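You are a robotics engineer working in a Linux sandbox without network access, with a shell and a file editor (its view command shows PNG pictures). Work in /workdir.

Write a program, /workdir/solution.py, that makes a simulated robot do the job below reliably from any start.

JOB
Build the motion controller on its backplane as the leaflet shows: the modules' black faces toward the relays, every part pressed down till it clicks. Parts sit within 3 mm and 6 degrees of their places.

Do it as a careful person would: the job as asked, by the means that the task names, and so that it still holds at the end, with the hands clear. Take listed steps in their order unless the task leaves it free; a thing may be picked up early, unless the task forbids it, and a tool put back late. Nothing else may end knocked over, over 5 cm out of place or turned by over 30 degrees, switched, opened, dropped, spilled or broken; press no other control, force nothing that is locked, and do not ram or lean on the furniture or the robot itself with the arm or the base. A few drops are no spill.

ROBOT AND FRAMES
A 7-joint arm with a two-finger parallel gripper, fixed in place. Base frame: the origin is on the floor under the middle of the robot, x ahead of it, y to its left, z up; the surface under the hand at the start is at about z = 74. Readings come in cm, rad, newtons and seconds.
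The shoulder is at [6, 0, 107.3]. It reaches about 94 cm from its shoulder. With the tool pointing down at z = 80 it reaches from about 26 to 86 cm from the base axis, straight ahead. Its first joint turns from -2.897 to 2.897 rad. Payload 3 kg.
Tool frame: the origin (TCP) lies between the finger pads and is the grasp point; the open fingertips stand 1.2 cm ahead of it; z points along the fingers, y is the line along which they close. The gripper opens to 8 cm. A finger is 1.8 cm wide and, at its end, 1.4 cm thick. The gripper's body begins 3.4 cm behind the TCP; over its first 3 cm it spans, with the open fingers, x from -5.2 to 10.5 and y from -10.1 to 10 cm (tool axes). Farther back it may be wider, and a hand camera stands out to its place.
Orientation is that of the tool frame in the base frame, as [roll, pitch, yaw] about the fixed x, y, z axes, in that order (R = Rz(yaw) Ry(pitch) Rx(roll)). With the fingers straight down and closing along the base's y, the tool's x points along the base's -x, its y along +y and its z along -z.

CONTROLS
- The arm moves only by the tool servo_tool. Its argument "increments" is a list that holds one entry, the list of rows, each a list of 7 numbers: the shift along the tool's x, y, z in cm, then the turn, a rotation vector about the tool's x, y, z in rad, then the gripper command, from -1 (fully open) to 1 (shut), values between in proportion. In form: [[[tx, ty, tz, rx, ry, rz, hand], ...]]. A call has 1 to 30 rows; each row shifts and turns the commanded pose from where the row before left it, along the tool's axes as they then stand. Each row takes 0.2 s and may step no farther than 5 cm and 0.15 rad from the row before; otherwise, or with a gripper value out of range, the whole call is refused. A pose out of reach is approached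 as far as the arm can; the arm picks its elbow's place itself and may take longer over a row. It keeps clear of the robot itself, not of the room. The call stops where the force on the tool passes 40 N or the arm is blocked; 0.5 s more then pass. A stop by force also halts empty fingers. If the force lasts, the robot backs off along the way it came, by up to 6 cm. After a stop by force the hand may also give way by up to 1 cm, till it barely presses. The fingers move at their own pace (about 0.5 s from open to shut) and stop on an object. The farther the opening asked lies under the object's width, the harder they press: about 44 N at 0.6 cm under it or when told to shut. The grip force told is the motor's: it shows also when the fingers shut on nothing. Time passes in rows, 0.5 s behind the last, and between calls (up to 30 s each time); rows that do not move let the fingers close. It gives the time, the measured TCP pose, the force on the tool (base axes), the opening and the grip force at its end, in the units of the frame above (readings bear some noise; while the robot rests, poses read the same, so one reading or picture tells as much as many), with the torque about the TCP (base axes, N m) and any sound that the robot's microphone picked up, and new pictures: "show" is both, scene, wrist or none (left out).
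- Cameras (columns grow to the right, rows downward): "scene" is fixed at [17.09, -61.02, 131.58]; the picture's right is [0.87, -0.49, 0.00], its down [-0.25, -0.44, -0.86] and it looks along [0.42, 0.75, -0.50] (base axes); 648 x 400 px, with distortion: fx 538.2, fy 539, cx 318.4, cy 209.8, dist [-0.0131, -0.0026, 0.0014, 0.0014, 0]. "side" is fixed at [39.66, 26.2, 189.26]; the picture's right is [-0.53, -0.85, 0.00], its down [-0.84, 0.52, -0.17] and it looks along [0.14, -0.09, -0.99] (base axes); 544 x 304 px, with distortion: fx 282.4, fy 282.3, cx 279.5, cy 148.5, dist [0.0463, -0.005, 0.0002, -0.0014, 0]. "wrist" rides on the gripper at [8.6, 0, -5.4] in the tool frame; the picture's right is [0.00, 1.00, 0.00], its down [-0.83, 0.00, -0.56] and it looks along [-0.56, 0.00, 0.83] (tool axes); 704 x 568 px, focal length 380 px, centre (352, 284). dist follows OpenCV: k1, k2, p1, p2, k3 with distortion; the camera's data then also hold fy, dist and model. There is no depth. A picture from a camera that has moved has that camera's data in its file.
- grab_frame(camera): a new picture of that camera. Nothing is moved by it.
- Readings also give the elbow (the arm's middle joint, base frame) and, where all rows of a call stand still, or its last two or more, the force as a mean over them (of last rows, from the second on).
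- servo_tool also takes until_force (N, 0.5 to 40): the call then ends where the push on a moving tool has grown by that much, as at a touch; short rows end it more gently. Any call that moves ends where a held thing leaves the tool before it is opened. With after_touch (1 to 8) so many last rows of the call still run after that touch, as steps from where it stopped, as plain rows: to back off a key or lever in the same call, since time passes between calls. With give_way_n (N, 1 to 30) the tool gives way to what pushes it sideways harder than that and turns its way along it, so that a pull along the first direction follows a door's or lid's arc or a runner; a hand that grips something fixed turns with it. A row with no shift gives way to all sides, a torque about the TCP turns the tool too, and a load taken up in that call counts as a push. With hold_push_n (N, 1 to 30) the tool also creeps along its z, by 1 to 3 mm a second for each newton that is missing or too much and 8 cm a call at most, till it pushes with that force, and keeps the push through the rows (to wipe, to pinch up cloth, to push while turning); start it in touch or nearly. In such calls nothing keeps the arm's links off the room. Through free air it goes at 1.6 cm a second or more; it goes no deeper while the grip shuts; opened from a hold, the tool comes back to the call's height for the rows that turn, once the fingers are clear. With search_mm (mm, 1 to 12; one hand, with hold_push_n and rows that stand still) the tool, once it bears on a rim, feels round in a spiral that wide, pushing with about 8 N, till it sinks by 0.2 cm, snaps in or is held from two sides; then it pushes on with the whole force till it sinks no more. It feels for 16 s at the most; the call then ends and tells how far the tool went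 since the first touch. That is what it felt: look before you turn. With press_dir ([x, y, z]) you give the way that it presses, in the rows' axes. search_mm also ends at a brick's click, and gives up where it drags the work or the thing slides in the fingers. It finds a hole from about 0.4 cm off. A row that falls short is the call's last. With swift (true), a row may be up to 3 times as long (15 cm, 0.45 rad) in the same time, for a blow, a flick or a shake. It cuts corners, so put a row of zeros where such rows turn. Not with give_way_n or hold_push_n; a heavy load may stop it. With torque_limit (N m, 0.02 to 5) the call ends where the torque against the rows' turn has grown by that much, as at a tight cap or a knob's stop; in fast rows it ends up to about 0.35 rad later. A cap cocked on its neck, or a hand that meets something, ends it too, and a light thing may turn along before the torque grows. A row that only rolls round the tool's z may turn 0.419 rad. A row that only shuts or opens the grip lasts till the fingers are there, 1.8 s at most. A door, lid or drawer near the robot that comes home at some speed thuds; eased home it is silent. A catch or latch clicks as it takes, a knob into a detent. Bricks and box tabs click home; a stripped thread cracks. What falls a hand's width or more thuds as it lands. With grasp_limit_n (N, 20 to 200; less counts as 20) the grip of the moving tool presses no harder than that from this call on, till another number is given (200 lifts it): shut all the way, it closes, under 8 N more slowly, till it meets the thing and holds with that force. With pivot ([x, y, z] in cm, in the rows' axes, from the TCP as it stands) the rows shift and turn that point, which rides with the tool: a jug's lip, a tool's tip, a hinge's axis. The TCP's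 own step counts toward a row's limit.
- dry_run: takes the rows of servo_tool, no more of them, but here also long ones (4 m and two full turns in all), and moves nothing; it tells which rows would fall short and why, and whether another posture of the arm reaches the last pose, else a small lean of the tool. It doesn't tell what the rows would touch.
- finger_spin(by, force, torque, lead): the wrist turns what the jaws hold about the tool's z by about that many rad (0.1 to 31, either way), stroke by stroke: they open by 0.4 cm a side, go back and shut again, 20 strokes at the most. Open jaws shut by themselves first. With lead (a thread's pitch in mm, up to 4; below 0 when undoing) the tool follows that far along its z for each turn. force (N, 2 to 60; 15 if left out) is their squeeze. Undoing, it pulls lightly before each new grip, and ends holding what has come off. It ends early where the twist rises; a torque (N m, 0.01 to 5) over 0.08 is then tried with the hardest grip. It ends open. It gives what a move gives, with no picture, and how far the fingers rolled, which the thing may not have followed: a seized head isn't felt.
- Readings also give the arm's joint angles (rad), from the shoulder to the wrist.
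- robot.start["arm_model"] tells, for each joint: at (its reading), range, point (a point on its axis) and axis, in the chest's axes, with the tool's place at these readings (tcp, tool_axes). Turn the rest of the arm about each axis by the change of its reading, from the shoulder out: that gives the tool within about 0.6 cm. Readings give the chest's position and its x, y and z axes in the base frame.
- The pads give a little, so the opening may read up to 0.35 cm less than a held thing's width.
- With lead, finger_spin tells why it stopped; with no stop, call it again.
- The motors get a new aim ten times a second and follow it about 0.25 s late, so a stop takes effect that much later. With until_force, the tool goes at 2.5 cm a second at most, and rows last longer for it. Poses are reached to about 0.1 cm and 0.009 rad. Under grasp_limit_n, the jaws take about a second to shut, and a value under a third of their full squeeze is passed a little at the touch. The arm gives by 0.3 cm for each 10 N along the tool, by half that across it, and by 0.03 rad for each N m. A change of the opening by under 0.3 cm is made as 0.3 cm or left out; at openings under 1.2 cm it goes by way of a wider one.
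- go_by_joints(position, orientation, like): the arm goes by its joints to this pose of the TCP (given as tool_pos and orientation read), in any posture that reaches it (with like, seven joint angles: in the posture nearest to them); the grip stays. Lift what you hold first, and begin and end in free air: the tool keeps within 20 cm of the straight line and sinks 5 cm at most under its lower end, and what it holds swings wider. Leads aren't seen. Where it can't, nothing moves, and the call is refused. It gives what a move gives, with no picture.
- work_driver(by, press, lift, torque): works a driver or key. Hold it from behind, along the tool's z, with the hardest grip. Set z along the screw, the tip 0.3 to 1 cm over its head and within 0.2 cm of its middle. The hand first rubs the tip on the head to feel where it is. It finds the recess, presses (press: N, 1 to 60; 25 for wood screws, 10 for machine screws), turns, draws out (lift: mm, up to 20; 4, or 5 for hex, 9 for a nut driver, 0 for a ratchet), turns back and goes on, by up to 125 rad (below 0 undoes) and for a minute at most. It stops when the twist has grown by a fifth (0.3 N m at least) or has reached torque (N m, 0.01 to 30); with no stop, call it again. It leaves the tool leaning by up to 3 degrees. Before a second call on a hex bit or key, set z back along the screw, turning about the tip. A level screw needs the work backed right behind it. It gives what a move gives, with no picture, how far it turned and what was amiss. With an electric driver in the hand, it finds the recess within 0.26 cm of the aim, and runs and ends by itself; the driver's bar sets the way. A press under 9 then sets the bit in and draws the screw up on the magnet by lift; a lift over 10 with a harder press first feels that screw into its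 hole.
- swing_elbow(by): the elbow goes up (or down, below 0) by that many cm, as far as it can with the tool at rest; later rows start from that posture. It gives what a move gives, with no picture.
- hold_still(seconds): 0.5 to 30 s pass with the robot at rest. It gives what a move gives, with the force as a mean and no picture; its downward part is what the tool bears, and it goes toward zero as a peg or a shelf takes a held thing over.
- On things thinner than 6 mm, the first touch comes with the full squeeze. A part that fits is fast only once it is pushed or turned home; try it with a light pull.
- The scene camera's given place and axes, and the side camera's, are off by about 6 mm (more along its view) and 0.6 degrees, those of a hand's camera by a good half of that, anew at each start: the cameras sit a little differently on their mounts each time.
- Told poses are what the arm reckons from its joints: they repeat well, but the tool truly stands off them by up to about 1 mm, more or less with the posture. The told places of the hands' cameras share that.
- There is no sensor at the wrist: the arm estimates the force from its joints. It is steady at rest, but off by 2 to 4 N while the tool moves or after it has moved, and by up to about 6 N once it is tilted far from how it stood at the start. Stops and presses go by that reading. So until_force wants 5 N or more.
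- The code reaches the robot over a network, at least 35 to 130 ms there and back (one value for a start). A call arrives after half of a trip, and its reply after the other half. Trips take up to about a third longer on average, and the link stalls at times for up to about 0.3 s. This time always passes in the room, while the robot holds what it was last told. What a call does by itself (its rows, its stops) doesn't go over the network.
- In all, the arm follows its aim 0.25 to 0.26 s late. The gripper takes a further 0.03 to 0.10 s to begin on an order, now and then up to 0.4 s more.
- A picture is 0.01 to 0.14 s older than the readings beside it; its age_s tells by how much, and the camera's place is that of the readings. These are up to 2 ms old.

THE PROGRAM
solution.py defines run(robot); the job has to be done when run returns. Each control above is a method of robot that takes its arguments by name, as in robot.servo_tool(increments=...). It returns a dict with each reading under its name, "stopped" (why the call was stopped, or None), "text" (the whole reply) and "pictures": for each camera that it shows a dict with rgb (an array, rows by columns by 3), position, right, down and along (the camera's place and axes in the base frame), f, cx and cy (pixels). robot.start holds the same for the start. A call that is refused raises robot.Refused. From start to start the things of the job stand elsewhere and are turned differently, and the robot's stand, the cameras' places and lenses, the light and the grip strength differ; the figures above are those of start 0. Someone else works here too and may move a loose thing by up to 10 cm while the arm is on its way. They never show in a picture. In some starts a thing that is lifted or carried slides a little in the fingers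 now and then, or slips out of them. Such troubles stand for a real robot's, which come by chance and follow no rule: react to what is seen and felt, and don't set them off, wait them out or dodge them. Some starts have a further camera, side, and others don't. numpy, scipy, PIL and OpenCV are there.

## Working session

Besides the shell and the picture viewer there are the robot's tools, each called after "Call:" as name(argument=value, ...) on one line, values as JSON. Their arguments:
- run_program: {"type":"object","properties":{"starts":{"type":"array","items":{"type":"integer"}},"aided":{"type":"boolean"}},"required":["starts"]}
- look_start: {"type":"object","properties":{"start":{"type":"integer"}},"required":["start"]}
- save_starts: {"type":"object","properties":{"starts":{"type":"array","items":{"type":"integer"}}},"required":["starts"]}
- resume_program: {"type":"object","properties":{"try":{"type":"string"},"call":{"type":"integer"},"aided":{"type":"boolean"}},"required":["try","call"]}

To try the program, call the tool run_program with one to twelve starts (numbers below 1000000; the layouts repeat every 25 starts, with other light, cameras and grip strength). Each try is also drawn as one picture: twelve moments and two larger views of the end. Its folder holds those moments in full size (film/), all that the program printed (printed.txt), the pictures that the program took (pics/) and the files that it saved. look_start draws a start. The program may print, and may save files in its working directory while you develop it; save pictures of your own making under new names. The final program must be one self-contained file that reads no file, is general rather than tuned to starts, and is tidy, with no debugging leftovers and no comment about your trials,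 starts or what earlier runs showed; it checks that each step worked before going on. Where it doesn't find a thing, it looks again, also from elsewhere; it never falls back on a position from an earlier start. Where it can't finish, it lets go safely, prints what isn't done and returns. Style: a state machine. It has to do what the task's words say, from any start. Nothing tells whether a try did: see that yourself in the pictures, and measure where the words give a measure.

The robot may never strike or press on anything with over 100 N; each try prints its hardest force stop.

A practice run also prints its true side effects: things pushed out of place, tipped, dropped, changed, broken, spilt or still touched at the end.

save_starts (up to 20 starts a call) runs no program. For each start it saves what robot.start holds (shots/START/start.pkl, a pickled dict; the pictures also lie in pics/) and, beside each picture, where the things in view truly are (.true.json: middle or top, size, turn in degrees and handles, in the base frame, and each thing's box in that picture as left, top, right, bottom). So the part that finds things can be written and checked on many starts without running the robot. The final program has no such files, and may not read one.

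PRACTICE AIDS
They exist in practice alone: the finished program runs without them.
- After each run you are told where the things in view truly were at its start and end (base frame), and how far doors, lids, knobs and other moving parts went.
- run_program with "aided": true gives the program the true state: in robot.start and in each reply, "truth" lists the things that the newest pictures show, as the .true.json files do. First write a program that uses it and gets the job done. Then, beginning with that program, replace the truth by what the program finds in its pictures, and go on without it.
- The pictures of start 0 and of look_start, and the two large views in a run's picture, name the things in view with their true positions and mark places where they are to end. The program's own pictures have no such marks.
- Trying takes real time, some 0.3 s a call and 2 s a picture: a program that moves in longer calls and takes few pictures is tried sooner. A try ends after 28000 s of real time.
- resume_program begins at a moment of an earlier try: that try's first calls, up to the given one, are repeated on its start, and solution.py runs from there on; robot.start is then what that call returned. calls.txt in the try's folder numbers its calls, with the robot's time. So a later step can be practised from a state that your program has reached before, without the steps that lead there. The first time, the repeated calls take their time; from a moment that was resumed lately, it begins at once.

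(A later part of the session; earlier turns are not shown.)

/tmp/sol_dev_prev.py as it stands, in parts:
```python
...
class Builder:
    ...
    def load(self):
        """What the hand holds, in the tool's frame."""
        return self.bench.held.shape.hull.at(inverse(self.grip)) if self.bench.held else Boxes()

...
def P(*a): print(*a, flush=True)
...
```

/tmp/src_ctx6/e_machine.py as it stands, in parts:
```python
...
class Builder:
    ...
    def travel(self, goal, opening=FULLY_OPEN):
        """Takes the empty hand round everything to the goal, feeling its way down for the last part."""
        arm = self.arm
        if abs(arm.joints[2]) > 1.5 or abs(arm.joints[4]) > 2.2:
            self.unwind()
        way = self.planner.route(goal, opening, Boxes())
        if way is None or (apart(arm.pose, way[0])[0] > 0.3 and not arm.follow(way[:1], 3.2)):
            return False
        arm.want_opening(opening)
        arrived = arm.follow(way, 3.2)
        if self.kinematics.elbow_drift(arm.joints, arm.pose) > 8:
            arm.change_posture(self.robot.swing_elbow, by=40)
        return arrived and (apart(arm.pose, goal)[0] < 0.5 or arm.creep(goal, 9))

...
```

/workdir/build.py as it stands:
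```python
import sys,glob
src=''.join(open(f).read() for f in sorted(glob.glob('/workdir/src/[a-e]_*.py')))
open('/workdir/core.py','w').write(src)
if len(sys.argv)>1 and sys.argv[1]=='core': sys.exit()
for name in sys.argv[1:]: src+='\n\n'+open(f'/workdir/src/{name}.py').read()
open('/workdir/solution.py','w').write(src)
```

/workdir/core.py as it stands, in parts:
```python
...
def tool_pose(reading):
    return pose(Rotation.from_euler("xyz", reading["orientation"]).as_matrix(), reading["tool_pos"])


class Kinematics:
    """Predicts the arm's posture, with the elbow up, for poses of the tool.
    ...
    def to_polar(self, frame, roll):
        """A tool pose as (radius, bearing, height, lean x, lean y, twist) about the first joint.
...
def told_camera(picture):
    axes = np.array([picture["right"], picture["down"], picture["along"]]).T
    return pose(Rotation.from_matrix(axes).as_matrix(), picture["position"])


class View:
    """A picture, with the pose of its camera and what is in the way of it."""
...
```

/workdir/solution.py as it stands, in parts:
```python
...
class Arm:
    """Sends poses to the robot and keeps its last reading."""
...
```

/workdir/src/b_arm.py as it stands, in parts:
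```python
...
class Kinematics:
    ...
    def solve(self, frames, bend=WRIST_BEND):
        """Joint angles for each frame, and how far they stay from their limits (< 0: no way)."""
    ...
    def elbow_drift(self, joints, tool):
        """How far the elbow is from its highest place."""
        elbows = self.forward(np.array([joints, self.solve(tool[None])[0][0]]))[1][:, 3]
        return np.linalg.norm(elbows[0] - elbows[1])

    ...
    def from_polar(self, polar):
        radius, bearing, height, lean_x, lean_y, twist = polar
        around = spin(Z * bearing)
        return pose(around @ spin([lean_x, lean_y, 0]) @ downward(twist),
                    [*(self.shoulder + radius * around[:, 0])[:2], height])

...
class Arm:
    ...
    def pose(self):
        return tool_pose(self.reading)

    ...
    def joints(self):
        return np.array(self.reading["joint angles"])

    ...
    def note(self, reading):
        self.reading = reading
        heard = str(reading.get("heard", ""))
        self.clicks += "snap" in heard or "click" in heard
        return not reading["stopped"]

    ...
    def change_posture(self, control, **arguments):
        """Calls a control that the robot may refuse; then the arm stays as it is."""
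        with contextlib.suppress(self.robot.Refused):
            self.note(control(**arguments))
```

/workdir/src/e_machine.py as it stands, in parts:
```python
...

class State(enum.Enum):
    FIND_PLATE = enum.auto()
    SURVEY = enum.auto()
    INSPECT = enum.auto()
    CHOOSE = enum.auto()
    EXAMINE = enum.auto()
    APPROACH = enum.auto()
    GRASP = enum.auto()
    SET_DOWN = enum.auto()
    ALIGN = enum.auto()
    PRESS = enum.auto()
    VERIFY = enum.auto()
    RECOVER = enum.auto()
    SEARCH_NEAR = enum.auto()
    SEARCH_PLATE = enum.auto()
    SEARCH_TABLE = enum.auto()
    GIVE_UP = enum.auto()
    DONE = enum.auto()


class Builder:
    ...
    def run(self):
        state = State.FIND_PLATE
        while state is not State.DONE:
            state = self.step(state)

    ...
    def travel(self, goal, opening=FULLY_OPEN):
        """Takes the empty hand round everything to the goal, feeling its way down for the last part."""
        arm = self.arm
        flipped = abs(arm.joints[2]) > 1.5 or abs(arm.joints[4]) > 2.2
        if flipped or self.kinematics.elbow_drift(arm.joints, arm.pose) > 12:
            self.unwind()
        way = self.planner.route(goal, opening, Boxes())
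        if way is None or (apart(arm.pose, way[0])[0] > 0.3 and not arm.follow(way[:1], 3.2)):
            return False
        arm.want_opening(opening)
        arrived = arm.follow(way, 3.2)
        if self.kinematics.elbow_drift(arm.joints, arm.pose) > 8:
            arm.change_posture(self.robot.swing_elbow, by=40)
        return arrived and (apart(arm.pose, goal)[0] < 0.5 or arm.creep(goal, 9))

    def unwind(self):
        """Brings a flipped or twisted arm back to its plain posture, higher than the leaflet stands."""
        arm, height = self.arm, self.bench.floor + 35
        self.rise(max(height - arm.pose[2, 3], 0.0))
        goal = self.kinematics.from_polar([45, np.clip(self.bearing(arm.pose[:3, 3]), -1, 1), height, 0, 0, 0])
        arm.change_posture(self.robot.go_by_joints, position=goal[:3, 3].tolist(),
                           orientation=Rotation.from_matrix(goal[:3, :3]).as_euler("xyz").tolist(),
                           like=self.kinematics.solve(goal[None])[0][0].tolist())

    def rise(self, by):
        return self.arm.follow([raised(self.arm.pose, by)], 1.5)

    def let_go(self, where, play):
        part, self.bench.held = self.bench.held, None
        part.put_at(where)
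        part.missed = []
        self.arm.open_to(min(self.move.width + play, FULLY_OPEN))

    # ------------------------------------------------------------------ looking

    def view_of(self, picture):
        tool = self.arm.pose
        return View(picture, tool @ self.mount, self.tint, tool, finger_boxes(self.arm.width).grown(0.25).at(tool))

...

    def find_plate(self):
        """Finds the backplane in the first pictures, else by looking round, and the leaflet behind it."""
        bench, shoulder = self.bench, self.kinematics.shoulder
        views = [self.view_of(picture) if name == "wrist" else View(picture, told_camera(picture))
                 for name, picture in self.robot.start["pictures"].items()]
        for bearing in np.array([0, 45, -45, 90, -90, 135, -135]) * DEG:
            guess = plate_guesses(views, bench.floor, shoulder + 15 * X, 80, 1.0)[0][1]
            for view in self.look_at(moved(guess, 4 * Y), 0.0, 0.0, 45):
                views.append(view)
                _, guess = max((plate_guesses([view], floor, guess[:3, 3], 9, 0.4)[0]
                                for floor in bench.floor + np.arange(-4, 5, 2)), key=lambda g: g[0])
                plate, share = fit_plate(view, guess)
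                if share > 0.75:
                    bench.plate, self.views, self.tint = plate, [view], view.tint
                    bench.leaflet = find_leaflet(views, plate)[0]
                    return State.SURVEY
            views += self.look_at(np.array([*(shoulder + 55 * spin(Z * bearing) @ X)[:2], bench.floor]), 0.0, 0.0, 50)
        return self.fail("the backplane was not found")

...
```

```bash
cd /workdir && cat ed.py && python3 - <<'E'
import re
p='src/e_machine.py'; s=open(p).read()
def sub(a,b):
    global s
    assert s.count(a)==1,a
    s=s.replace(a,b)
sub('''        flipped = abs(arm.joints[2]) > 1.5 or abs(arm.joints[4]) > 2.2
        if flipped or self.kinematics.elbow_drift(arm.joints, arm.pose) > 12:
''','''        if abs(arm.joints[2]) > 1.5 or abs(arm.joints[4]) > 2.2:
''')
i=s.index('    def unwind(self):'); j=s.index('    def rise(self, by):')
s=s[:i]+'''    def unwind(self):
        """Brings a flipped or twisted arm back to its plain posture, higher than the leaflet stands.

        Where the robot's own mast is in the way, the arm is first folded in over its shoulder.
        """
        bearing, height = self.bearing(self.arm.pose[:3, 3]), self.bench.floor + 35
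        self.rise(max(height - self.arm.pose[2, 3], 0.0))
        ahead = (45, np.clip(bearing, -1, 1), height)
        folded = [(12, bearing + turn, self.kinematics.shoulder[2] + 28) for turn in (0.6, 0.4, 0.8, 0.5, 0.0)]
        if not self.swing_to(*ahead) and any(self.swing_to(*place) for place in folded):
            self.swing_to(*ahead)

    def swing_to(self, radius, bearing, height):
        """Goes by the joints to a place about the shoulder, fingers down; False if the robot finds no way."""
        goal = self.kinematics.from_polar([radius, bearing, height, 0, 0, 0])
        return self.arm.change_posture(self.robot.go_by_joints, position=goal[:3, 3].tolist(),
                                       orientation=Rotation.from_matrix(goal[:3, :3]).as_euler("xyz").tolist(),
                                       like=self.kinematics.solve(goal[None])[0][0].tolist())

'''+s[j:]
sub('''class State(enum.Enum):
''','''class State(enum.Enum):
    GET_READY = enum.auto()
''')
sub("        state = State.FIND_PLATE\n","        state = State.GET_READY\n")
sub('''    def find_plate(self):
        """Finds the backplane in the first pictures, else by looking round, and the leaflet behind it."""
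        bench, shoulder = self.bench, self.kinematics.shoulder
        views = [self.view_of(picture) if name == "wrist" else View(picture, told_camera(picture))
                 for name, picture in self.robot.start["pictures"].items()]
''','''    def get_ready(self):
        """Keeps the first pictures, and unwinds an arm that begins with its elbow swung far aside."""
        self.views = [self.view_of(picture) if name == "wrist" else View(picture, told_camera(picture))
                      for name, picture in self.robot.start["pictures"].items()]
        if self.kinematics.elbow_drift(self.arm.joints, self.arm.pose) > 12:
            self.unwind()
        return State.FIND_PLATE

    def find_plate(self):
        """Finds the backplane in the first pictures, else by looking round, and the leaflet behind it."""
        bench, shoulder, views = self.bench, self.kinematics.shoulder, self.views
''')
open(p,'w').write(s)
p='src/b_arm.py'; s=open(p).read()
sub('''        """Calls a control that the robot may refuse; then the arm stays as it is."""
        with contextlib.suppress(self.robot.Refused):
            self.note(control(**arguments))''','''        """Calls a control that the robot may refuse; False if it did, or if it stopped on the way."""
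        try:
            return self.note(control(**arguments))
        except self.robot.Refused:
            return False''')
open(p,'w').write(s)
E
grep -n contextlib src/*.py; cat src/dev.py
```

```text
def sub(f,a,b,n=1):
    s=open(f).read(); assert s.count(a)>=1,(f,a); open(f,'w').write(s.replace(a,b) if n==0 else s.replace(a,b,n))
def cut(f,a,b,new):
    """replace from marker a up to (not incl.) marker b"""
    s=open(f).read(); i=s.index(a); j=s.index(b,i+1) if b else len(s); open(f,'w').write(s[:i]+new+s[j:])
A,B,C,D,E,V=['/workdir/src/'+n+'.py' for n in ('a_model','b_arm','c_vision','d_plan','e_machine','dev')]
src/a_model.py:10:import contextlib
import pickle, time as _time, traceback
np.set_printoptions(precision=2, suppress=True, linewidth=200)
LOG = []
STOP_AT = globals().get('STOP_AT', 99)
INJECT, DROP = globals().get('INJECT', 0), globals().get('DROP', 0)
_step, _picture, _send = Builder.step, Builder.picture, Arm.send
CUR = {'calls': 0, 'inj': {}}
_OUT = open('dev.txt', 'w')
def P(*a): print(*a, flush=True, file=_OUT)
def step(self, state):
    CUR['state'] = state.name; CUR['b'] = self
    if self.bench.built >= STOP_AT and state is State.CHOOSE and not self.bench.missing: return State.DONE
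    t = _time.process_time()
    if state is State.APPROACH:
        m = self.move; g = m.grip_pose
        P('  MOVE', m.part.shape.name, 'SEAT' if m.hold.seat is not None else 'STRAY' if m.part.stray else 'turn' if (m.hold.up != m.part.up).any() else 'shift', m.part.middle, m.part.up, 'tilt %.0f roll %.0f skew %.0f open %.1f merit %.2f' % (np.degrees(np.arcsin(g[2, 0])), np.degrees(np.arcsin(g[2, 1])), np.degrees(np.linalg.norm(m.hold.skew)), m.opening, m.hold.merit), '->', m.target[:3, 3])
    if state in (State.ALIGN, State.SET_DOWN) and (INJECT or DROP):
        k = self.bench.built, state; rng = CUR.setdefault('rng', np.random.default_rng(int(abs(self.bench.plate[:3, 3].sum()) * 1e4)))
        if k not in CUR['inj']:
            CUR['inj'][k] = 1; m = self.move
            if rng.random() < (INJECT if state is State.ALIGN else DROP):
                goal = m.target @ m.hold.tool; h = m.part.shape.plug + rng.uniform(1, 5)
                if state is State.ALIGN: goal = shifted([*rng.normal(0, 1.3, 2), h]) @ goal @ pose(spin(rng.normal(0, .1, 3)))
                else: h += rng.uniform(2, 7); goal = raised(goal if rng.random() < .6 else pose(self.arm.pose[:3, :3], goal[:3, 3]), h) @ pose(spin(rng.normal(0, .2, 3)))
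                if self.carry(goal):
                    self.arm.open_to(min(m.hold.width + 2.4, 8)); P('  INJECT', state.name, m.part.shape.name, 'h %.1f' % h)
                return State.RECOVER
    if state is State.ALIGN and self.bench.built == globals().get('QUIT_AT', -1): return self.fail('test')
    try: out = getattr(self, state.name.lower())()
    except Exception:
        P('Error', traceback.format_exc()); out = State.DONE if state is State.GIVE_UP else self.fail('fault')
    P('[%d] t=%.0f c=%d %s -> %s (%.1fs)' % (self.bench.built, self.arm.reading['time'], CUR['calls'], state.name, out.name, _time.process_time() - t))
    if state is State.SURVEY:
        P('plate', self.bench.plate[:3, 3], 'mount', self.mount[:3, 3], 'leaflet', (inverse(self.bench.plate) @ self.bench.leaflet)[:2, 3], 'missing', [p.shape.name for p in self.bench.missing])
    return out
def picture(self):
    b = self.bench
    snap = pickle.dumps(([(p.pose, p.range, p.votes, p.seated, p.stray, p.sure) for p in b.parts], b.plate, b.leaflet, b.built, b.bare))
    v = _picture(self)
    LOG.append(dict(state=CUR['state'], tool=v.tool, width=self.arm.width, mount=self.mount, tint=v.tint, snap=snap, call=CUR['calls'], joints=self.arm.joints,
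                    held=None, focus=b.parts.index(self.move.part) if self.move else None, close=CUR.get('close'),
                    target=self.move.target if self.move else None, truth=CUR.get('truth')))
    P('    pic', len(LOG) - 1, CUR['state'])
    return v
def send(self, rows, **o):
    ok = _send(self, rows, **o); r = self.reading
    if r['stopped'] or r.get('heard') or o:
        P('    c%d' % CUR['calls'], {k: v for k, v in o.items() if k != 'press_dir'}, r['tool_pos'], 'F', r['wrist_force'], 'w', r['width'], r.get('heard', ''), r.get('the tool went since the first touch', ''), (r['stopped'] or '')[:110])
    for l in r['text'].split('\n'):
        if 'out of reach' in l: P('    SHORT', l[:170], self.joints)
    return ok
def logged(name):
    f = getattr(Builder, name)
    def g(self, goal, *a):
        ok = f(self, goal, *a)
        if not ok: P('    FLY failed', name, self.arm.pose[:3, 3], goal[:3, 3], self.arm.joints, 'w', self.arm.width)
        return ok
    setattr(Builder, name, g)
logged('carry'); logged('travel')
_unwind, _locate, _search_pose, _places, _share, _freely, _doubts, _pull = Builder.unwind, Builder.locate, search_pose, likely_places, colour_share, fit_freely, Bench.doubts, Builder.withstands_pull
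def unwind(self):
    a = self.arm.joints; _unwind(self); P('    UNWIND', a, self.arm.joints)
def locate(self, *a):
    CUR['close'] = 1; out = _locate(self, *a); CUR['close'] = None; return out
def search_pose(clues, shape, place, solids):
    out = _search_pose(clues, shape, place, solids); b = CUR['b'].bench
    if out[0] is not None:
        m = moved(out[0], shape.middle); tr = [t for l in LOG[-3:] for t in l['truth'] or [] if np.allclose(t['size'], shape.size, atol=.11)]
        tr = min(tr, key=lambda t: np.linalg.norm(t['centre'] - m), default=None)
        P('    LOCATE', shape.name, CUR['state'], 'merit %.2f share %.2f' % out[1:], moved(inverse(b.plate), m), 'sky', out[0][2, :3], tr and 'err %.2f tilt %s/%.0f' % (np.linalg.norm(tr['centre'] - m), tr.get('tilt'), np.degrees(np.arccos(out[0][2, 2]))))
    return out
def likely_places(clues, shape, grid, cell):
    out = _places(clues, shape, grid, cell)
    P('    PLACES', shape.name, [(round(float(v), 1), moved(inverse(CUR['b'].bench.plate), p).round(1).tolist()) for v, p in out[:3]]); return out
def doubts(self, part, views):
    shape, seat = part.shape, part.pose
    out = _doubts(self, part, views); s = self.solids(part)
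    f, e = fit_freely(shape, seat, views, s)
    m = moved(seat, shape.middle); t = [t for t in CUR.get('truth') or [] if np.linalg.norm(t['centre'] - m) < 1.2]
    if t and len(views) == 1: P('    TILT', shape.name.split()[-1], t[0]['tilt'], 'clicks', CUR['b'].arm.clicks)
    P('    SEATCHECK', 'DOUBT' if out else 'ok', shape.name, len(views), 'colour %.2f edges %.2f off %.2f' % (colour_share(views, shape, seat, s), e, np.linalg.norm(moved(f, shape.middle) - moved(seat, shape.middle))),
      'marks %.2f %.2f' % tuple(mark_contrast(views[0], shape, t, s.grown(-.1)) for t in (seat, seat @ turned(Z, math.pi))) if shape.keyed else '')
    return out
def withstands_pull(self):
    out = _pull(self); P('    PULL', out); return out
Builder.step, Builder.picture, Arm.send, Builder.unwind, Builder.locate, Bench.doubts, Builder.withstands_pull = step, picture, send, unwind, locate, doubts, withstands_pull
class Spy:
    def __init__(self, r): self.r = r; self.start = r.start; self.Refused = r.Refused
    def __getattr__(self, n):
        f = getattr(self.r, n)
        def g(**k):
            CUR['calls'] += 1; out = f(**k)
            if n == 'grab_frame': CUR['truth'] = out.get('truth')
            return out
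        return g
_run = run
def run(robot):
    import sys
    t = _time.time()
    try: _run(Spy(robot))
    except Exception: traceback.print_exc(file=sys.stdout)
    pickle.dump(LOG, open('log.pkl', 'wb'))
    b = CUR['b']
    import resource; P('RESULT built', b.bench.built, b.trouble, 'sim %.0f real %.0f MB %d' % (b.arm.reading['time'], _time.time() - t, resource.getrusage(0).ru_maxrss // 1024))
if globals().get('FLIP'):
    _rwr = right_way_round
    def right_way_round(shape, frame, views, solids, trust):
        out = _rwr(shape, frame, views, solids, trust)
        if trust and shape.keyed:
            P('    WAYROUND', shape.name, len(views), [round(float(sum(mark_contrast(v, shape, t, solids.grown(-.1)) for v in views)), 2) for t in half_turns(shape, frame)])
            if len(views) == 1: return half_turns(shape, frame)[1]
        return out
```

```bash
cd /workdir && sed -i '/^import contextlib$/d' src/a_model.py && python3 build.py && export OMP_NUM_THREADS=1 OPENBLAS_NUM_THREADS=1 && cat > /tmp/b.py <<'E'
import glob,pickle,numpy as np,math
from core import *
out=[]
for f in glob.glob('/workdir/shots/*/start.pkl'):
    s=pickle.load(open(f,'rb')); k=Kinematics(s); T=tool_pose(s); q=np.array(s['joint angles'])
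    n=int(f.split('/')[-2]); p=k.to_polar(T,q[6])
    out.append((n%25,n,round(math.degrees(p[1])),round(p[0]),round(p[2]),round(k.elbow_drift(q,T),1)))
for o in sorted(out):
    if abs(o[2])>70 or o[5]>9: print(o)
print(len(out))
E
./py /tmp/b.py
```

```text
(1, 1, -52, 45, 105, np.float64(13.9))
(1, 126, -39, 44, 106, np.float64(10.4))
(6, 181, 117, 40, 109, np.float64(21.5))
(6, 206, 84, 54, 109, np.float64(0.0))
(6, 256, 87, 51, 109, np.float64(0.9))
(6, 281, 98, 47, 105, np.float64(7.0))
(6, 306, 101, 49, 108, np.float64(7.8))
(6, 381, 108, 43, 103, np.float64(5.7))
(6, 431, 101, 42, 101, np.float64(8.3))
(8, 8, -49, 47, 103, np.float64(13.3))
(11, 11, -31, 43, 107, np.float64(10.2))
(17, 17, -38, 43, 100, np.float64(11.5))
(19, 19, 76, 54, 99, np.float64(0.0))
(22, 22, 106, 41, 99, np.float64(5.5))
(22, 322, 75, 50, 104, np.float64(0.1))
47
```

```bash
cd /workdir && ./py - <<'E' 2>/dev/null || true
E
python3 - <<'E'
from ed import *
sub(E,'''unwinds an arm that begins with its elbow swung far aside."""''','''unwinds an arm that begins far round or with its elbow swung aside."""
        arm = self.arm''')
sub(E,'''        if self.kinematics.elbow_drift(self.arm.joints, self.arm.pose) > 12:
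''','''        if abs(self.bearing(arm.pose[:3, 3])) > math.pi / 2 or self.kinematics.elbow_drift(arm.joints, arm.pose) > 12:
''')
E
grep -n -A10 "def get_ready" src/e_machine.py; python3 build.py && awk 'length>120' solution.py; python3 build.py stop dev stuck; cat > src/stuck.py <<'E'
def change_posture(self, control, **a):
    try: return self.note(control(**a))
    except self.robot.Refused as e: P('    REFUSED', e); return False
Arm.change_posture = change_posture
E
python3 build.py stop dev stuck
```

```text
180:    def get_ready(self):
181-        """Keeps the first pictures, and unwinds an arm that begins far round or with its elbow swung aside."""
182-        arm = self.arm
183-        self.views = [self.view_of(picture) if name == "wrist" else View(picture, told_camera(picture))
184-                      for name, picture in self.robot.start["pictures"].items()]
185-        if abs(self.bearing(arm.pose[:3, 3])) > math.pi / 2 or self.kinematics.elbow_drift(arm.joints, arm.pose) > 12:
186-            self.unwind()
187-        return State.FIND_PLATE
188-
189-    def find_plate(self):
190-        """Finds the backplane in the first pictures, else by looking round, and the leaflet behind it."""
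```

Call:
run_program(starts=[181,1,8,22,381], aided=true)

```text
start 181: the program ran to its end; ended at 85 s after 36 calls; force stops 0; side effects: none; picture: runs/043_start181/film.png
truly, at the start (base frame, cm): supply module middle [1.6, 64.8, 75.9], turned 110.0 degrees; processor module middle [31.9, 73.7, 76.2], turned 31.0 degrees; input module middle [-10.7, 52.9, 75.2], turned -43.0 degrees; output module middle [39.5, 46.1, 75.2], turned 168.0 degrees; safety module middle [67.0, 48.8, 75.2], turned 42.0 degrees; axis module middle [55.0, 38.5, 75.5], turned 79.0 degrees; terminal block middle [6.5, 44.2, 74.7], turned -126.0 degrees; memory block middle [-13.1, 60.2, 74.7], turned -97.0 degrees; terminal block middle [0.3, 47.6, 74.7], turned 151.0 degrees; terminal block middle [37.4, 32.0, 74.7], turned 113.0 degrees; terminal block middle [44.8, 39.6, 74.7], turned 89.0 degrees; terminal block middle [48.5, 75.6, 74.7], turned -134.0 degrees; plug-in relay middle [4.9, 55.2, 75.1], turned 147.0 degrees; plug-in relay middle [30.0, 40.4, 75.1], turned -116.0 degrees; plug-in relay middle [27.2, 47.8, 75.1], turned 125.0 degrees; fuse carrier middle [18.2, 42.0, 74.7], turned 178.0 degrees
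truly, at the end (base frame, cm): supply module middle [1.6, 64.8, 75.9], turned 110.0 degrees; processor module middle [31.9, 73.7, 76.2], turned 31.0 degrees; input module middle [-10.7, 52.9, 75.2], turned -43.0 degrees; output module middle [39.5, 46.1, 75.2], turned 168.0 degrees; safety module middle [67.0, 48.8, 75.2], turned 42.0 degrees; axis module middle [55.0, 38.5, 75.5], turned 79.0 degrees; terminal block middle [6.5, 44.2, 74.7], turned -126.0 degrees; memory block middle [-13.1, 60.2, 74.7], turned -97.0 degrees; terminal block middle [0.3, 47.6, 74.7], turned 151.0 degrees; terminal block middle [37.4, 32.0, 74.7], turned 113.0 degrees; terminal block middle [44.8, 39.6, 74.7], turned 89.0 degrees; terminal block middle [48.5, 75.6, 74.7], turned -134.0 degrees; plug-in relay middle [4.9, 55.2, 75.1], turned 147.0 degrees; plug-in relay middle [30.0, 40.4, 75.1], turned -116.0 degrees; plug-in relay middle [27.2, 47.8, 75.1], turned 125.0 degrees; fuse carrier middle [18.2, 42.0, 74.7], turned 178.0 degrees

start 1: the program ran to its end; ended at 72 s after 35 calls; force stops 0; side effects: none; picture: runs/043_start1/film.png
truly, at the start (base frame, cm): supply module middle [36.5, -7.1, 75.9], turned 27.0 degrees; processor module middle [66.6, -3.1, 76.2], turned -154.0 degrees; input module middle [73.7, 12.1, 75.2], turned -92.0 degrees; output module middle [56.0, -45.2, 75.2], turned -174.0 degrees; safety module middle [71.6, -21.5, 75.2], turned 101.0 degrees; axis module middle [72.6, -58.5, 75.5], turned 46.0 degrees; terminal block middle [50.6, 21.8, 74.7], turned 66.0 degrees; memory block middle [58.1, 9.6, 74.7], turned -30.0 degrees; terminal block middle [58.3, 16.3, 74.7], turned -15.0 degrees; terminal block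 middle [30.9, -29.4, 74.7], turned 163.0 degrees; terminal block middle [41.5, -24.2, 74.7], turned -67.0 degrees; terminal block middle [55.1, -55.0, 74.7], turned -45.0 degrees; plug-in relay middle [44.7, 13.8, 75.1], turned -13.0 degrees; plug-in relay middle [49.0, -3.4, 75.1], turned -92.0 degrees; plug-in relay middle [57.8, -1.7, 75.1], turned 35.0 degrees; fuse carrier middle [65.6, -47.8, 74.7], turned -53.0 degrees
truly, at the end (base frame, cm): supply module middle [36.5, -7.1, 75.9], turned 27.0 degrees; processor module middle [66.6, -3.1, 76.2], turned -154.0 degrees; input module middle [73.7, 12.1, 75.2], turned -92.0 degrees; output module middle [56.0, -45.2, 75.2], turned -174.0 degrees; safety module middle [71.6, -21.5, 75.2], turned 101.0 degrees; axis module middle [72.6, -58.5, 75.5], turned 46.0 degrees; terminal block middle [50.6, 21.8, 74.7], turned 66.0 degrees; memory block middle [58.1, 9.6, 74.7], turned -30.0 degrees; terminal block middle [58.3, 16.3, 74.7], turned -15.0 degrees; terminal block middle [30.9, -29.4, 74.7], turned 163.0 degrees; terminal block middle [41.5, -24.2, 74.7], turned -67.0 degrees; terminal block middle [55.1, -55.0, 74.7], turned -45.0 degrees; plug-in relay middle [44.7, 13.8, 75.1], turned -13.0 degrees; plug-in relay middle [49.0, -3.4, 75.1], turned -92.0 degrees; plug-in relay middle [57.8, -1.7, 75.1], turned 35.0 degrees; fuse carrier middle [65.6, -47.8, 74.7], turned -53.0 degrees

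start 8: the program ran to its end; ended at 72 s after 33 calls; force stops 0; side effects: none; picture: runs/043_start8/film.png
truly, at the start (base frame, cm): supply module middle [34.9, -19.1, 75.9], turned 170.0 degrees; processor module middle [68.7, -18.6, 76.2], turned 76.0 degrees; input module middle [70.7, 12.7, 75.2], turned 143.0 degrees; output module middle [62.5, -43.7, 75.2], turned 83.0 degrees; safety module middle [55.9, -57.8, 75.2], turned -102.0 degrees; axis module middle [46.9, -44.3, 75.5], turned -6.0 degrees; terminal block middle [69.9, -8.6, 74.7], turned 104.0 degrees; memory block middle [53.4, 0.4, 74.7], turned 104.0 degrees; terminal block middle [48.4, 14.6, 74.7], turned -67.0 degrees; terminal block middle [44.3, -51.2, 74.7], turned 121.0 degrees; terminal block middle [70.8, -26.4, 74.7], turned 160.0 degrees; terminal block middle [71.8, -35.9, 74.7], turned -128.0 degrees; plug-in relay middle [57.4, 10.3, 75.1], turned -146.0 degrees; plug-in relay middle [32.5, 11.6, 75.1], turned -116.0 degrees; plug-in relay middle [73.2, -2.8, 75.1], turned 71.0 degrees; fuse carrier middle [67.9, -60.2, 74.7], turned -19.0 degrees
truly, at the end (base frame, cm): supply module middle [34.9, -19.1, 75.9], turned 170.0 degrees; processor module middle [68.7, -18.6, 76.2], turned 76.0 degrees; input module middle [70.7, 12.7, 75.2], turned 143.0 degrees; output module middle [62.5, -43.7, 75.2], turned 83.0 degrees; safety module middle [55.9, -57.8, 75.2], turned -102.0 degrees; axis module middle [46.9, -44.3, 75.5], turned -6.0 degrees; terminal block middle [69.9, -8.6, 74.7], turned 104.0 degrees; memory block middle [53.4, 0.4, 74.7], turned 104.0 degrees; terminal block middle [48.4, 14.6, 74.7], turned -67.0 degrees; terminal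 block middle [44.3, -51.2, 74.7], turned 121.0 degrees; terminal block middle [70.8, -26.4, 74.7], turned 160.0 degrees; terminal block middle [71.8, -35.9, 74.7], turned -128.0 degrees; plug-in relay middle [57.4, 10.3, 75.1], turned -146.0 degrees; plug-in relay middle [32.5, 11.6, 75.1], turned -116.0 degrees; plug-in relay middle [73.2, -2.8, 75.1], turned 71.0 degrees; fuse carrier middle [67.9, -60.2, 74.7], turned -19.0 degrees

start 22: the program ran to its end; ended at 84 s after 34 calls; force stops 0; side effects: none; picture: runs/043_start22/film.png
truly, at the start (base frame, cm): supply module middle [17.9, 53.3, 75.9], turned -15.0 degrees; processor module middle [33.8, 79.6, 76.2], turned 80.0 degrees; input module middle [26.3, 71.1, 75.2], turned -64.0 degrees; output module middle [74.3, 41.3, 75.2], turned -75.0 degrees; safety module middle [29.3, 38.9, 75.2], turned 58.0 degrees; axis module middle [61.9, 37.9, 75.5], turned -123.0 degrees; terminal block middle [39.8, 74.5, 74.7], turned -49.0 degrees; memory block middle [54.7, 63.5, 74.7], turned -120.0 degrees; terminal block middle [13.2, 83.9, 74.7], turned -136.0 degrees; terminal block middle [61.2, 58.3, 74.7], turned 82.0 degrees; terminal block middle [31.6, 49.2, 74.7], turned -155.0 degrees; terminal block middle [64.7, 24.0, 74.7], turned 163.0 degrees; plug-in relay middle [13.9, 71.1, 75.1], turned 115.0 degrees; plug-in relay middle [47.6, 68.8, 75.1], turned -130.0 degrees; plug-in relay middle [22.7, 64.4, 75.1], turned -65.0 degrees; fuse carrier middle [43.8, 29.4, 74.7], turned 145.0 degrees
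truly, at the end (base frame, cm): supply module middle [17.9, 53.3, 75.9], turned -15.0 degrees; processor module middle [33.8, 79.6, 76.2], turned 80.0 degrees; input module middle [26.3, 71.1, 75.2], turned -64.0 degrees; output module middle [74.3, 41.3, 75.2], turned -75.0 degrees; safety module middle [29.3, 38.9, 75.2], turned 58.0 degrees; axis module middle [61.9, 37.9, 75.5], turned -123.0 degrees; terminal block middle [39.8, 74.5, 74.7], turned -49.0 degrees; memory block middle [54.7, 63.5, 74.7], turned -120.0 degrees; terminal block middle [13.2, 83.9, 74.7], turned -136.0 degrees; terminal block middle [61.2, 58.3, 74.7], turned 82.0 degrees; terminal block middle [31.6, 49.2, 74.7], turned -155.0 degrees; terminal block middle [64.7, 24.0, 74.7], turned 163.0 degrees; plug-in relay middle [13.9, 71.1, 75.1], turned 115.0 degrees; plug-in relay middle [47.6, 68.8, 75.1], turned -130.0 degrees; plug-in relay middle [22.7, 64.4, 75.1], turned -65.0 degrees; fuse carrier middle [43.8, 29.4, 74.7], turned 145.0 degrees

start 381: the program ran to its end; ended at 78 s after 34 calls; force stops 0; side effects: none; picture: runs/043_start381/film.png
truly, at the start (base frame, cm): supply module middle [1.6, 64.8, 75.9], turned 110.0 degrees; processor module middle [31.9, 73.7, 76.2], turned 31.0 degrees; input module middle [-10.7, 52.9, 75.2], turned -43.0 degrees; output module middle [39.5, 46.1, 75.2], turned 168.0 degrees; safety module middle [67.0, 48.8, 75.2], turned 42.0 degrees; axis module middle [55.0, 38.5, 75.5], turned 79.0 degrees; terminal block middle [6.5, 44.2, 74.7], turned -126.0 degrees; memory block middle [-13.1, 60.2, 74.7], turned -97.0 degrees; terminal block middle [0.3, 47.6, 74.7], turned 151.0 degrees; terminal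 block middle [37.4, 32.0, 74.7], turned 113.0 degrees; terminal block middle [44.8, 39.6, 74.7], turned 89.0 degrees; terminal block middle [48.5, 75.6, 74.7], turned -134.0 degrees; plug-in relay middle [4.9, 55.2, 75.1], turned 147.0 degrees; plug-in relay middle [30.0, 40.4, 75.1], turned -116.0 degrees; plug-in relay middle [27.2, 47.8, 75.1], turned 125.0 degrees; fuse carrier middle [18.2, 42.0, 74.7], turned 178.0 degrees
truly, at the end (base frame, cm): supply module middle [1.6, 64.8, 75.9], turned 110.0 degrees; processor module middle [31.9, 73.7, 76.2], turned 31.0 degrees; input module middle [-10.7, 52.9, 75.2], turned -43.0 degrees; output module middle [39.5, 46.1, 75.2], turned 168.0 degrees; safety module middle [67.0, 48.8, 75.2], turned 42.0 degrees; axis module middle [55.0, 38.5, 75.5], turned 79.0 degrees; terminal block middle [6.5, 44.2, 74.7], turned -126.0 degrees; memory block middle [-13.1, 60.2, 74.7], turned -97.0 degrees; terminal block middle [0.3, 47.6, 74.7], turned 151.0 degrees; terminal block middle [37.4, 32.0, 74.7], turned 113.0 degrees; terminal block middle [44.8, 39.6, 74.7], turned 89.0 degrees; terminal block middle [48.5, 75.6, 74.7], turned -134.0 degrees; plug-in relay middle [4.9, 55.2, 75.1], turned 147.0 degrees; plug-in relay middle [30.0, 40.4, 75.1], turned -116.0 degrees; plug-in relay middle [27.2, 47.8, 75.1], turned 125.0 degrees; fuse carrier middle [18.2, 42.0, 74.7], turned 178.0 degrees
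```

```bash
cd /workdir && for d in runs/043*; do echo == $d; grep -E "UNWIND|REFUSED|FLY|SHORT|Error|RESULT|missing|GET_READY|would meet" $d/dev.txt | cut -c1-200; done
```

```text
== runs/043_start1
    UNWIND [ 0.15 -0.52 -0.98  2.41 -0.48  1.1  -0.52] [-0.92 -0.31  0.02  2.35  0.    1.1  -0.01]
[0] t=4 c=2 GET_READY -> FIND_PLATE (0.1s)
plate [ 55.57 -22.86  74.13] mount [ 8.92  0.01 -5.7 ] leaflet [ 7.5 22.5] missing []
RESULT built 0  sim 72 real 58 MB 194
== runs/043_start181
    REFUSED it found no way there; nothing moved
    UNWIND [ 0.95 -0.81  0.91  2.44  0.63  1.32  1.51] [ 0.98 -0.31  0.02  2.35  0.01  1.1  -0.  ]
[0] t=10 c=4 GET_READY -> FIND_PLATE (0.1s)
plate [28.06 60.55 74.08] mount [ 8.94 -0.05 -5.7 ] leaflet [ 5.5 22.5] missing []
RESULT built 0  sim 85 real 59 MB 193
== runs/043_start22
    UNWIND [ 1.3  -0.33  0.55  2.61  0.23  0.83  1.68] [ 1.   -0.31  0.    2.35  0.    1.1  -0.  ]
[0] t=5 c=2 GET_READY -> FIND_PLATE (0.1s)
plate [44.88 54.79 74.02] mount [ 9.08 -0.01 -5.81] leaflet [ 3.  23.5] missing []
RESULT built 0  sim 83 real 57 MB 193
== runs/043_start381
    UNWIND [ 1.36 -0.36  0.52  2.53  0.22  0.94  1.72] [ 1.   -0.31  0.    2.35  0.    1.1   0.  ]
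[0] t=5 c=2 GET_READY -> FIND_PLATE (0.1s)
plate [27.96 60.48 74.05] mount [ 8.56  0.03 -5.43] leaflet [ 5.  22.5] missing []
RESULT built 0  sim 77 real 49 MB 193
== runs/043_start8
    UNWIND [ 0.38 -0.46 -1.18  2.36 -0.5   1.02 -0.48] [-0.83 -0.3  -0.03  2.35 -0.01  1.1   0.01]
[0] t=4 c=2 GET_READY -> FIND_PLATE (0.1s)
plate [ 55.47 -23.05  74.01] mount [ 8.73 -0.03 -5.27] leaflet [-5.5 23. ] missing []
RESULT built 0  sim 72 real 53 MB 194
```

```bash
cd /workdir && python3 build.py && cp solution.py keep/solution_044.py && rm -rf keep/src_044 && mkdir keep/src_044 && cp src/[a-e]_*.py keep/src_044/ && md5sum solution.py && awk 'length>120' solution.py | wc -l && ./py /tmp/unused.py; grep -nE "open\(|pickle|truth|environ|print\(" solution.py; head -22 solution.py; free -m
```

```text
68f6429d828429e441b5f0ce024dd5ee  solution.py
0
def get_ready
def find_plate
def survey
def inspect
def choose
def examine
def approach
def grasp
def set_down
def align
def press
def verify
def recover
def search_near
def search_plate
def search_table
def give_up
no docstring: ['State']
2096:            print("Not seen in its seat: " + ", ".join(amiss) if amiss else "All parts are in their seats.")
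2308:        print(f"Not done, since {self.trouble}. Still to be put in:",
"""Builds the motion controller on its backplane, in the order of the leaflet.

The parts lie on their sides.  Each one is found with the hand camera, moved to a free
spot if it cannot be taken where it lies, picked up with a leaning hand and stood upright,
taken again from above, and pressed into its seat till it clicks.  A state machine chooses
every step from what was last seen and felt.

Lengths are in cm, angles in rad; a pose is a 4 x 4 matrix.
"""
import enum
import functools
import itertools
import math

import cv2
import numpy as np
from scipy import ndimage
from scipy.spatial.transform import Rotation

# ---------------------------------------------------------------------------- geometry

X, Y, Z = np.eye(3)
               total        used        free      shared  buff/cache   available
Mem:            3984         426        3211          13         625        3557
Swap:              0           0           0
```

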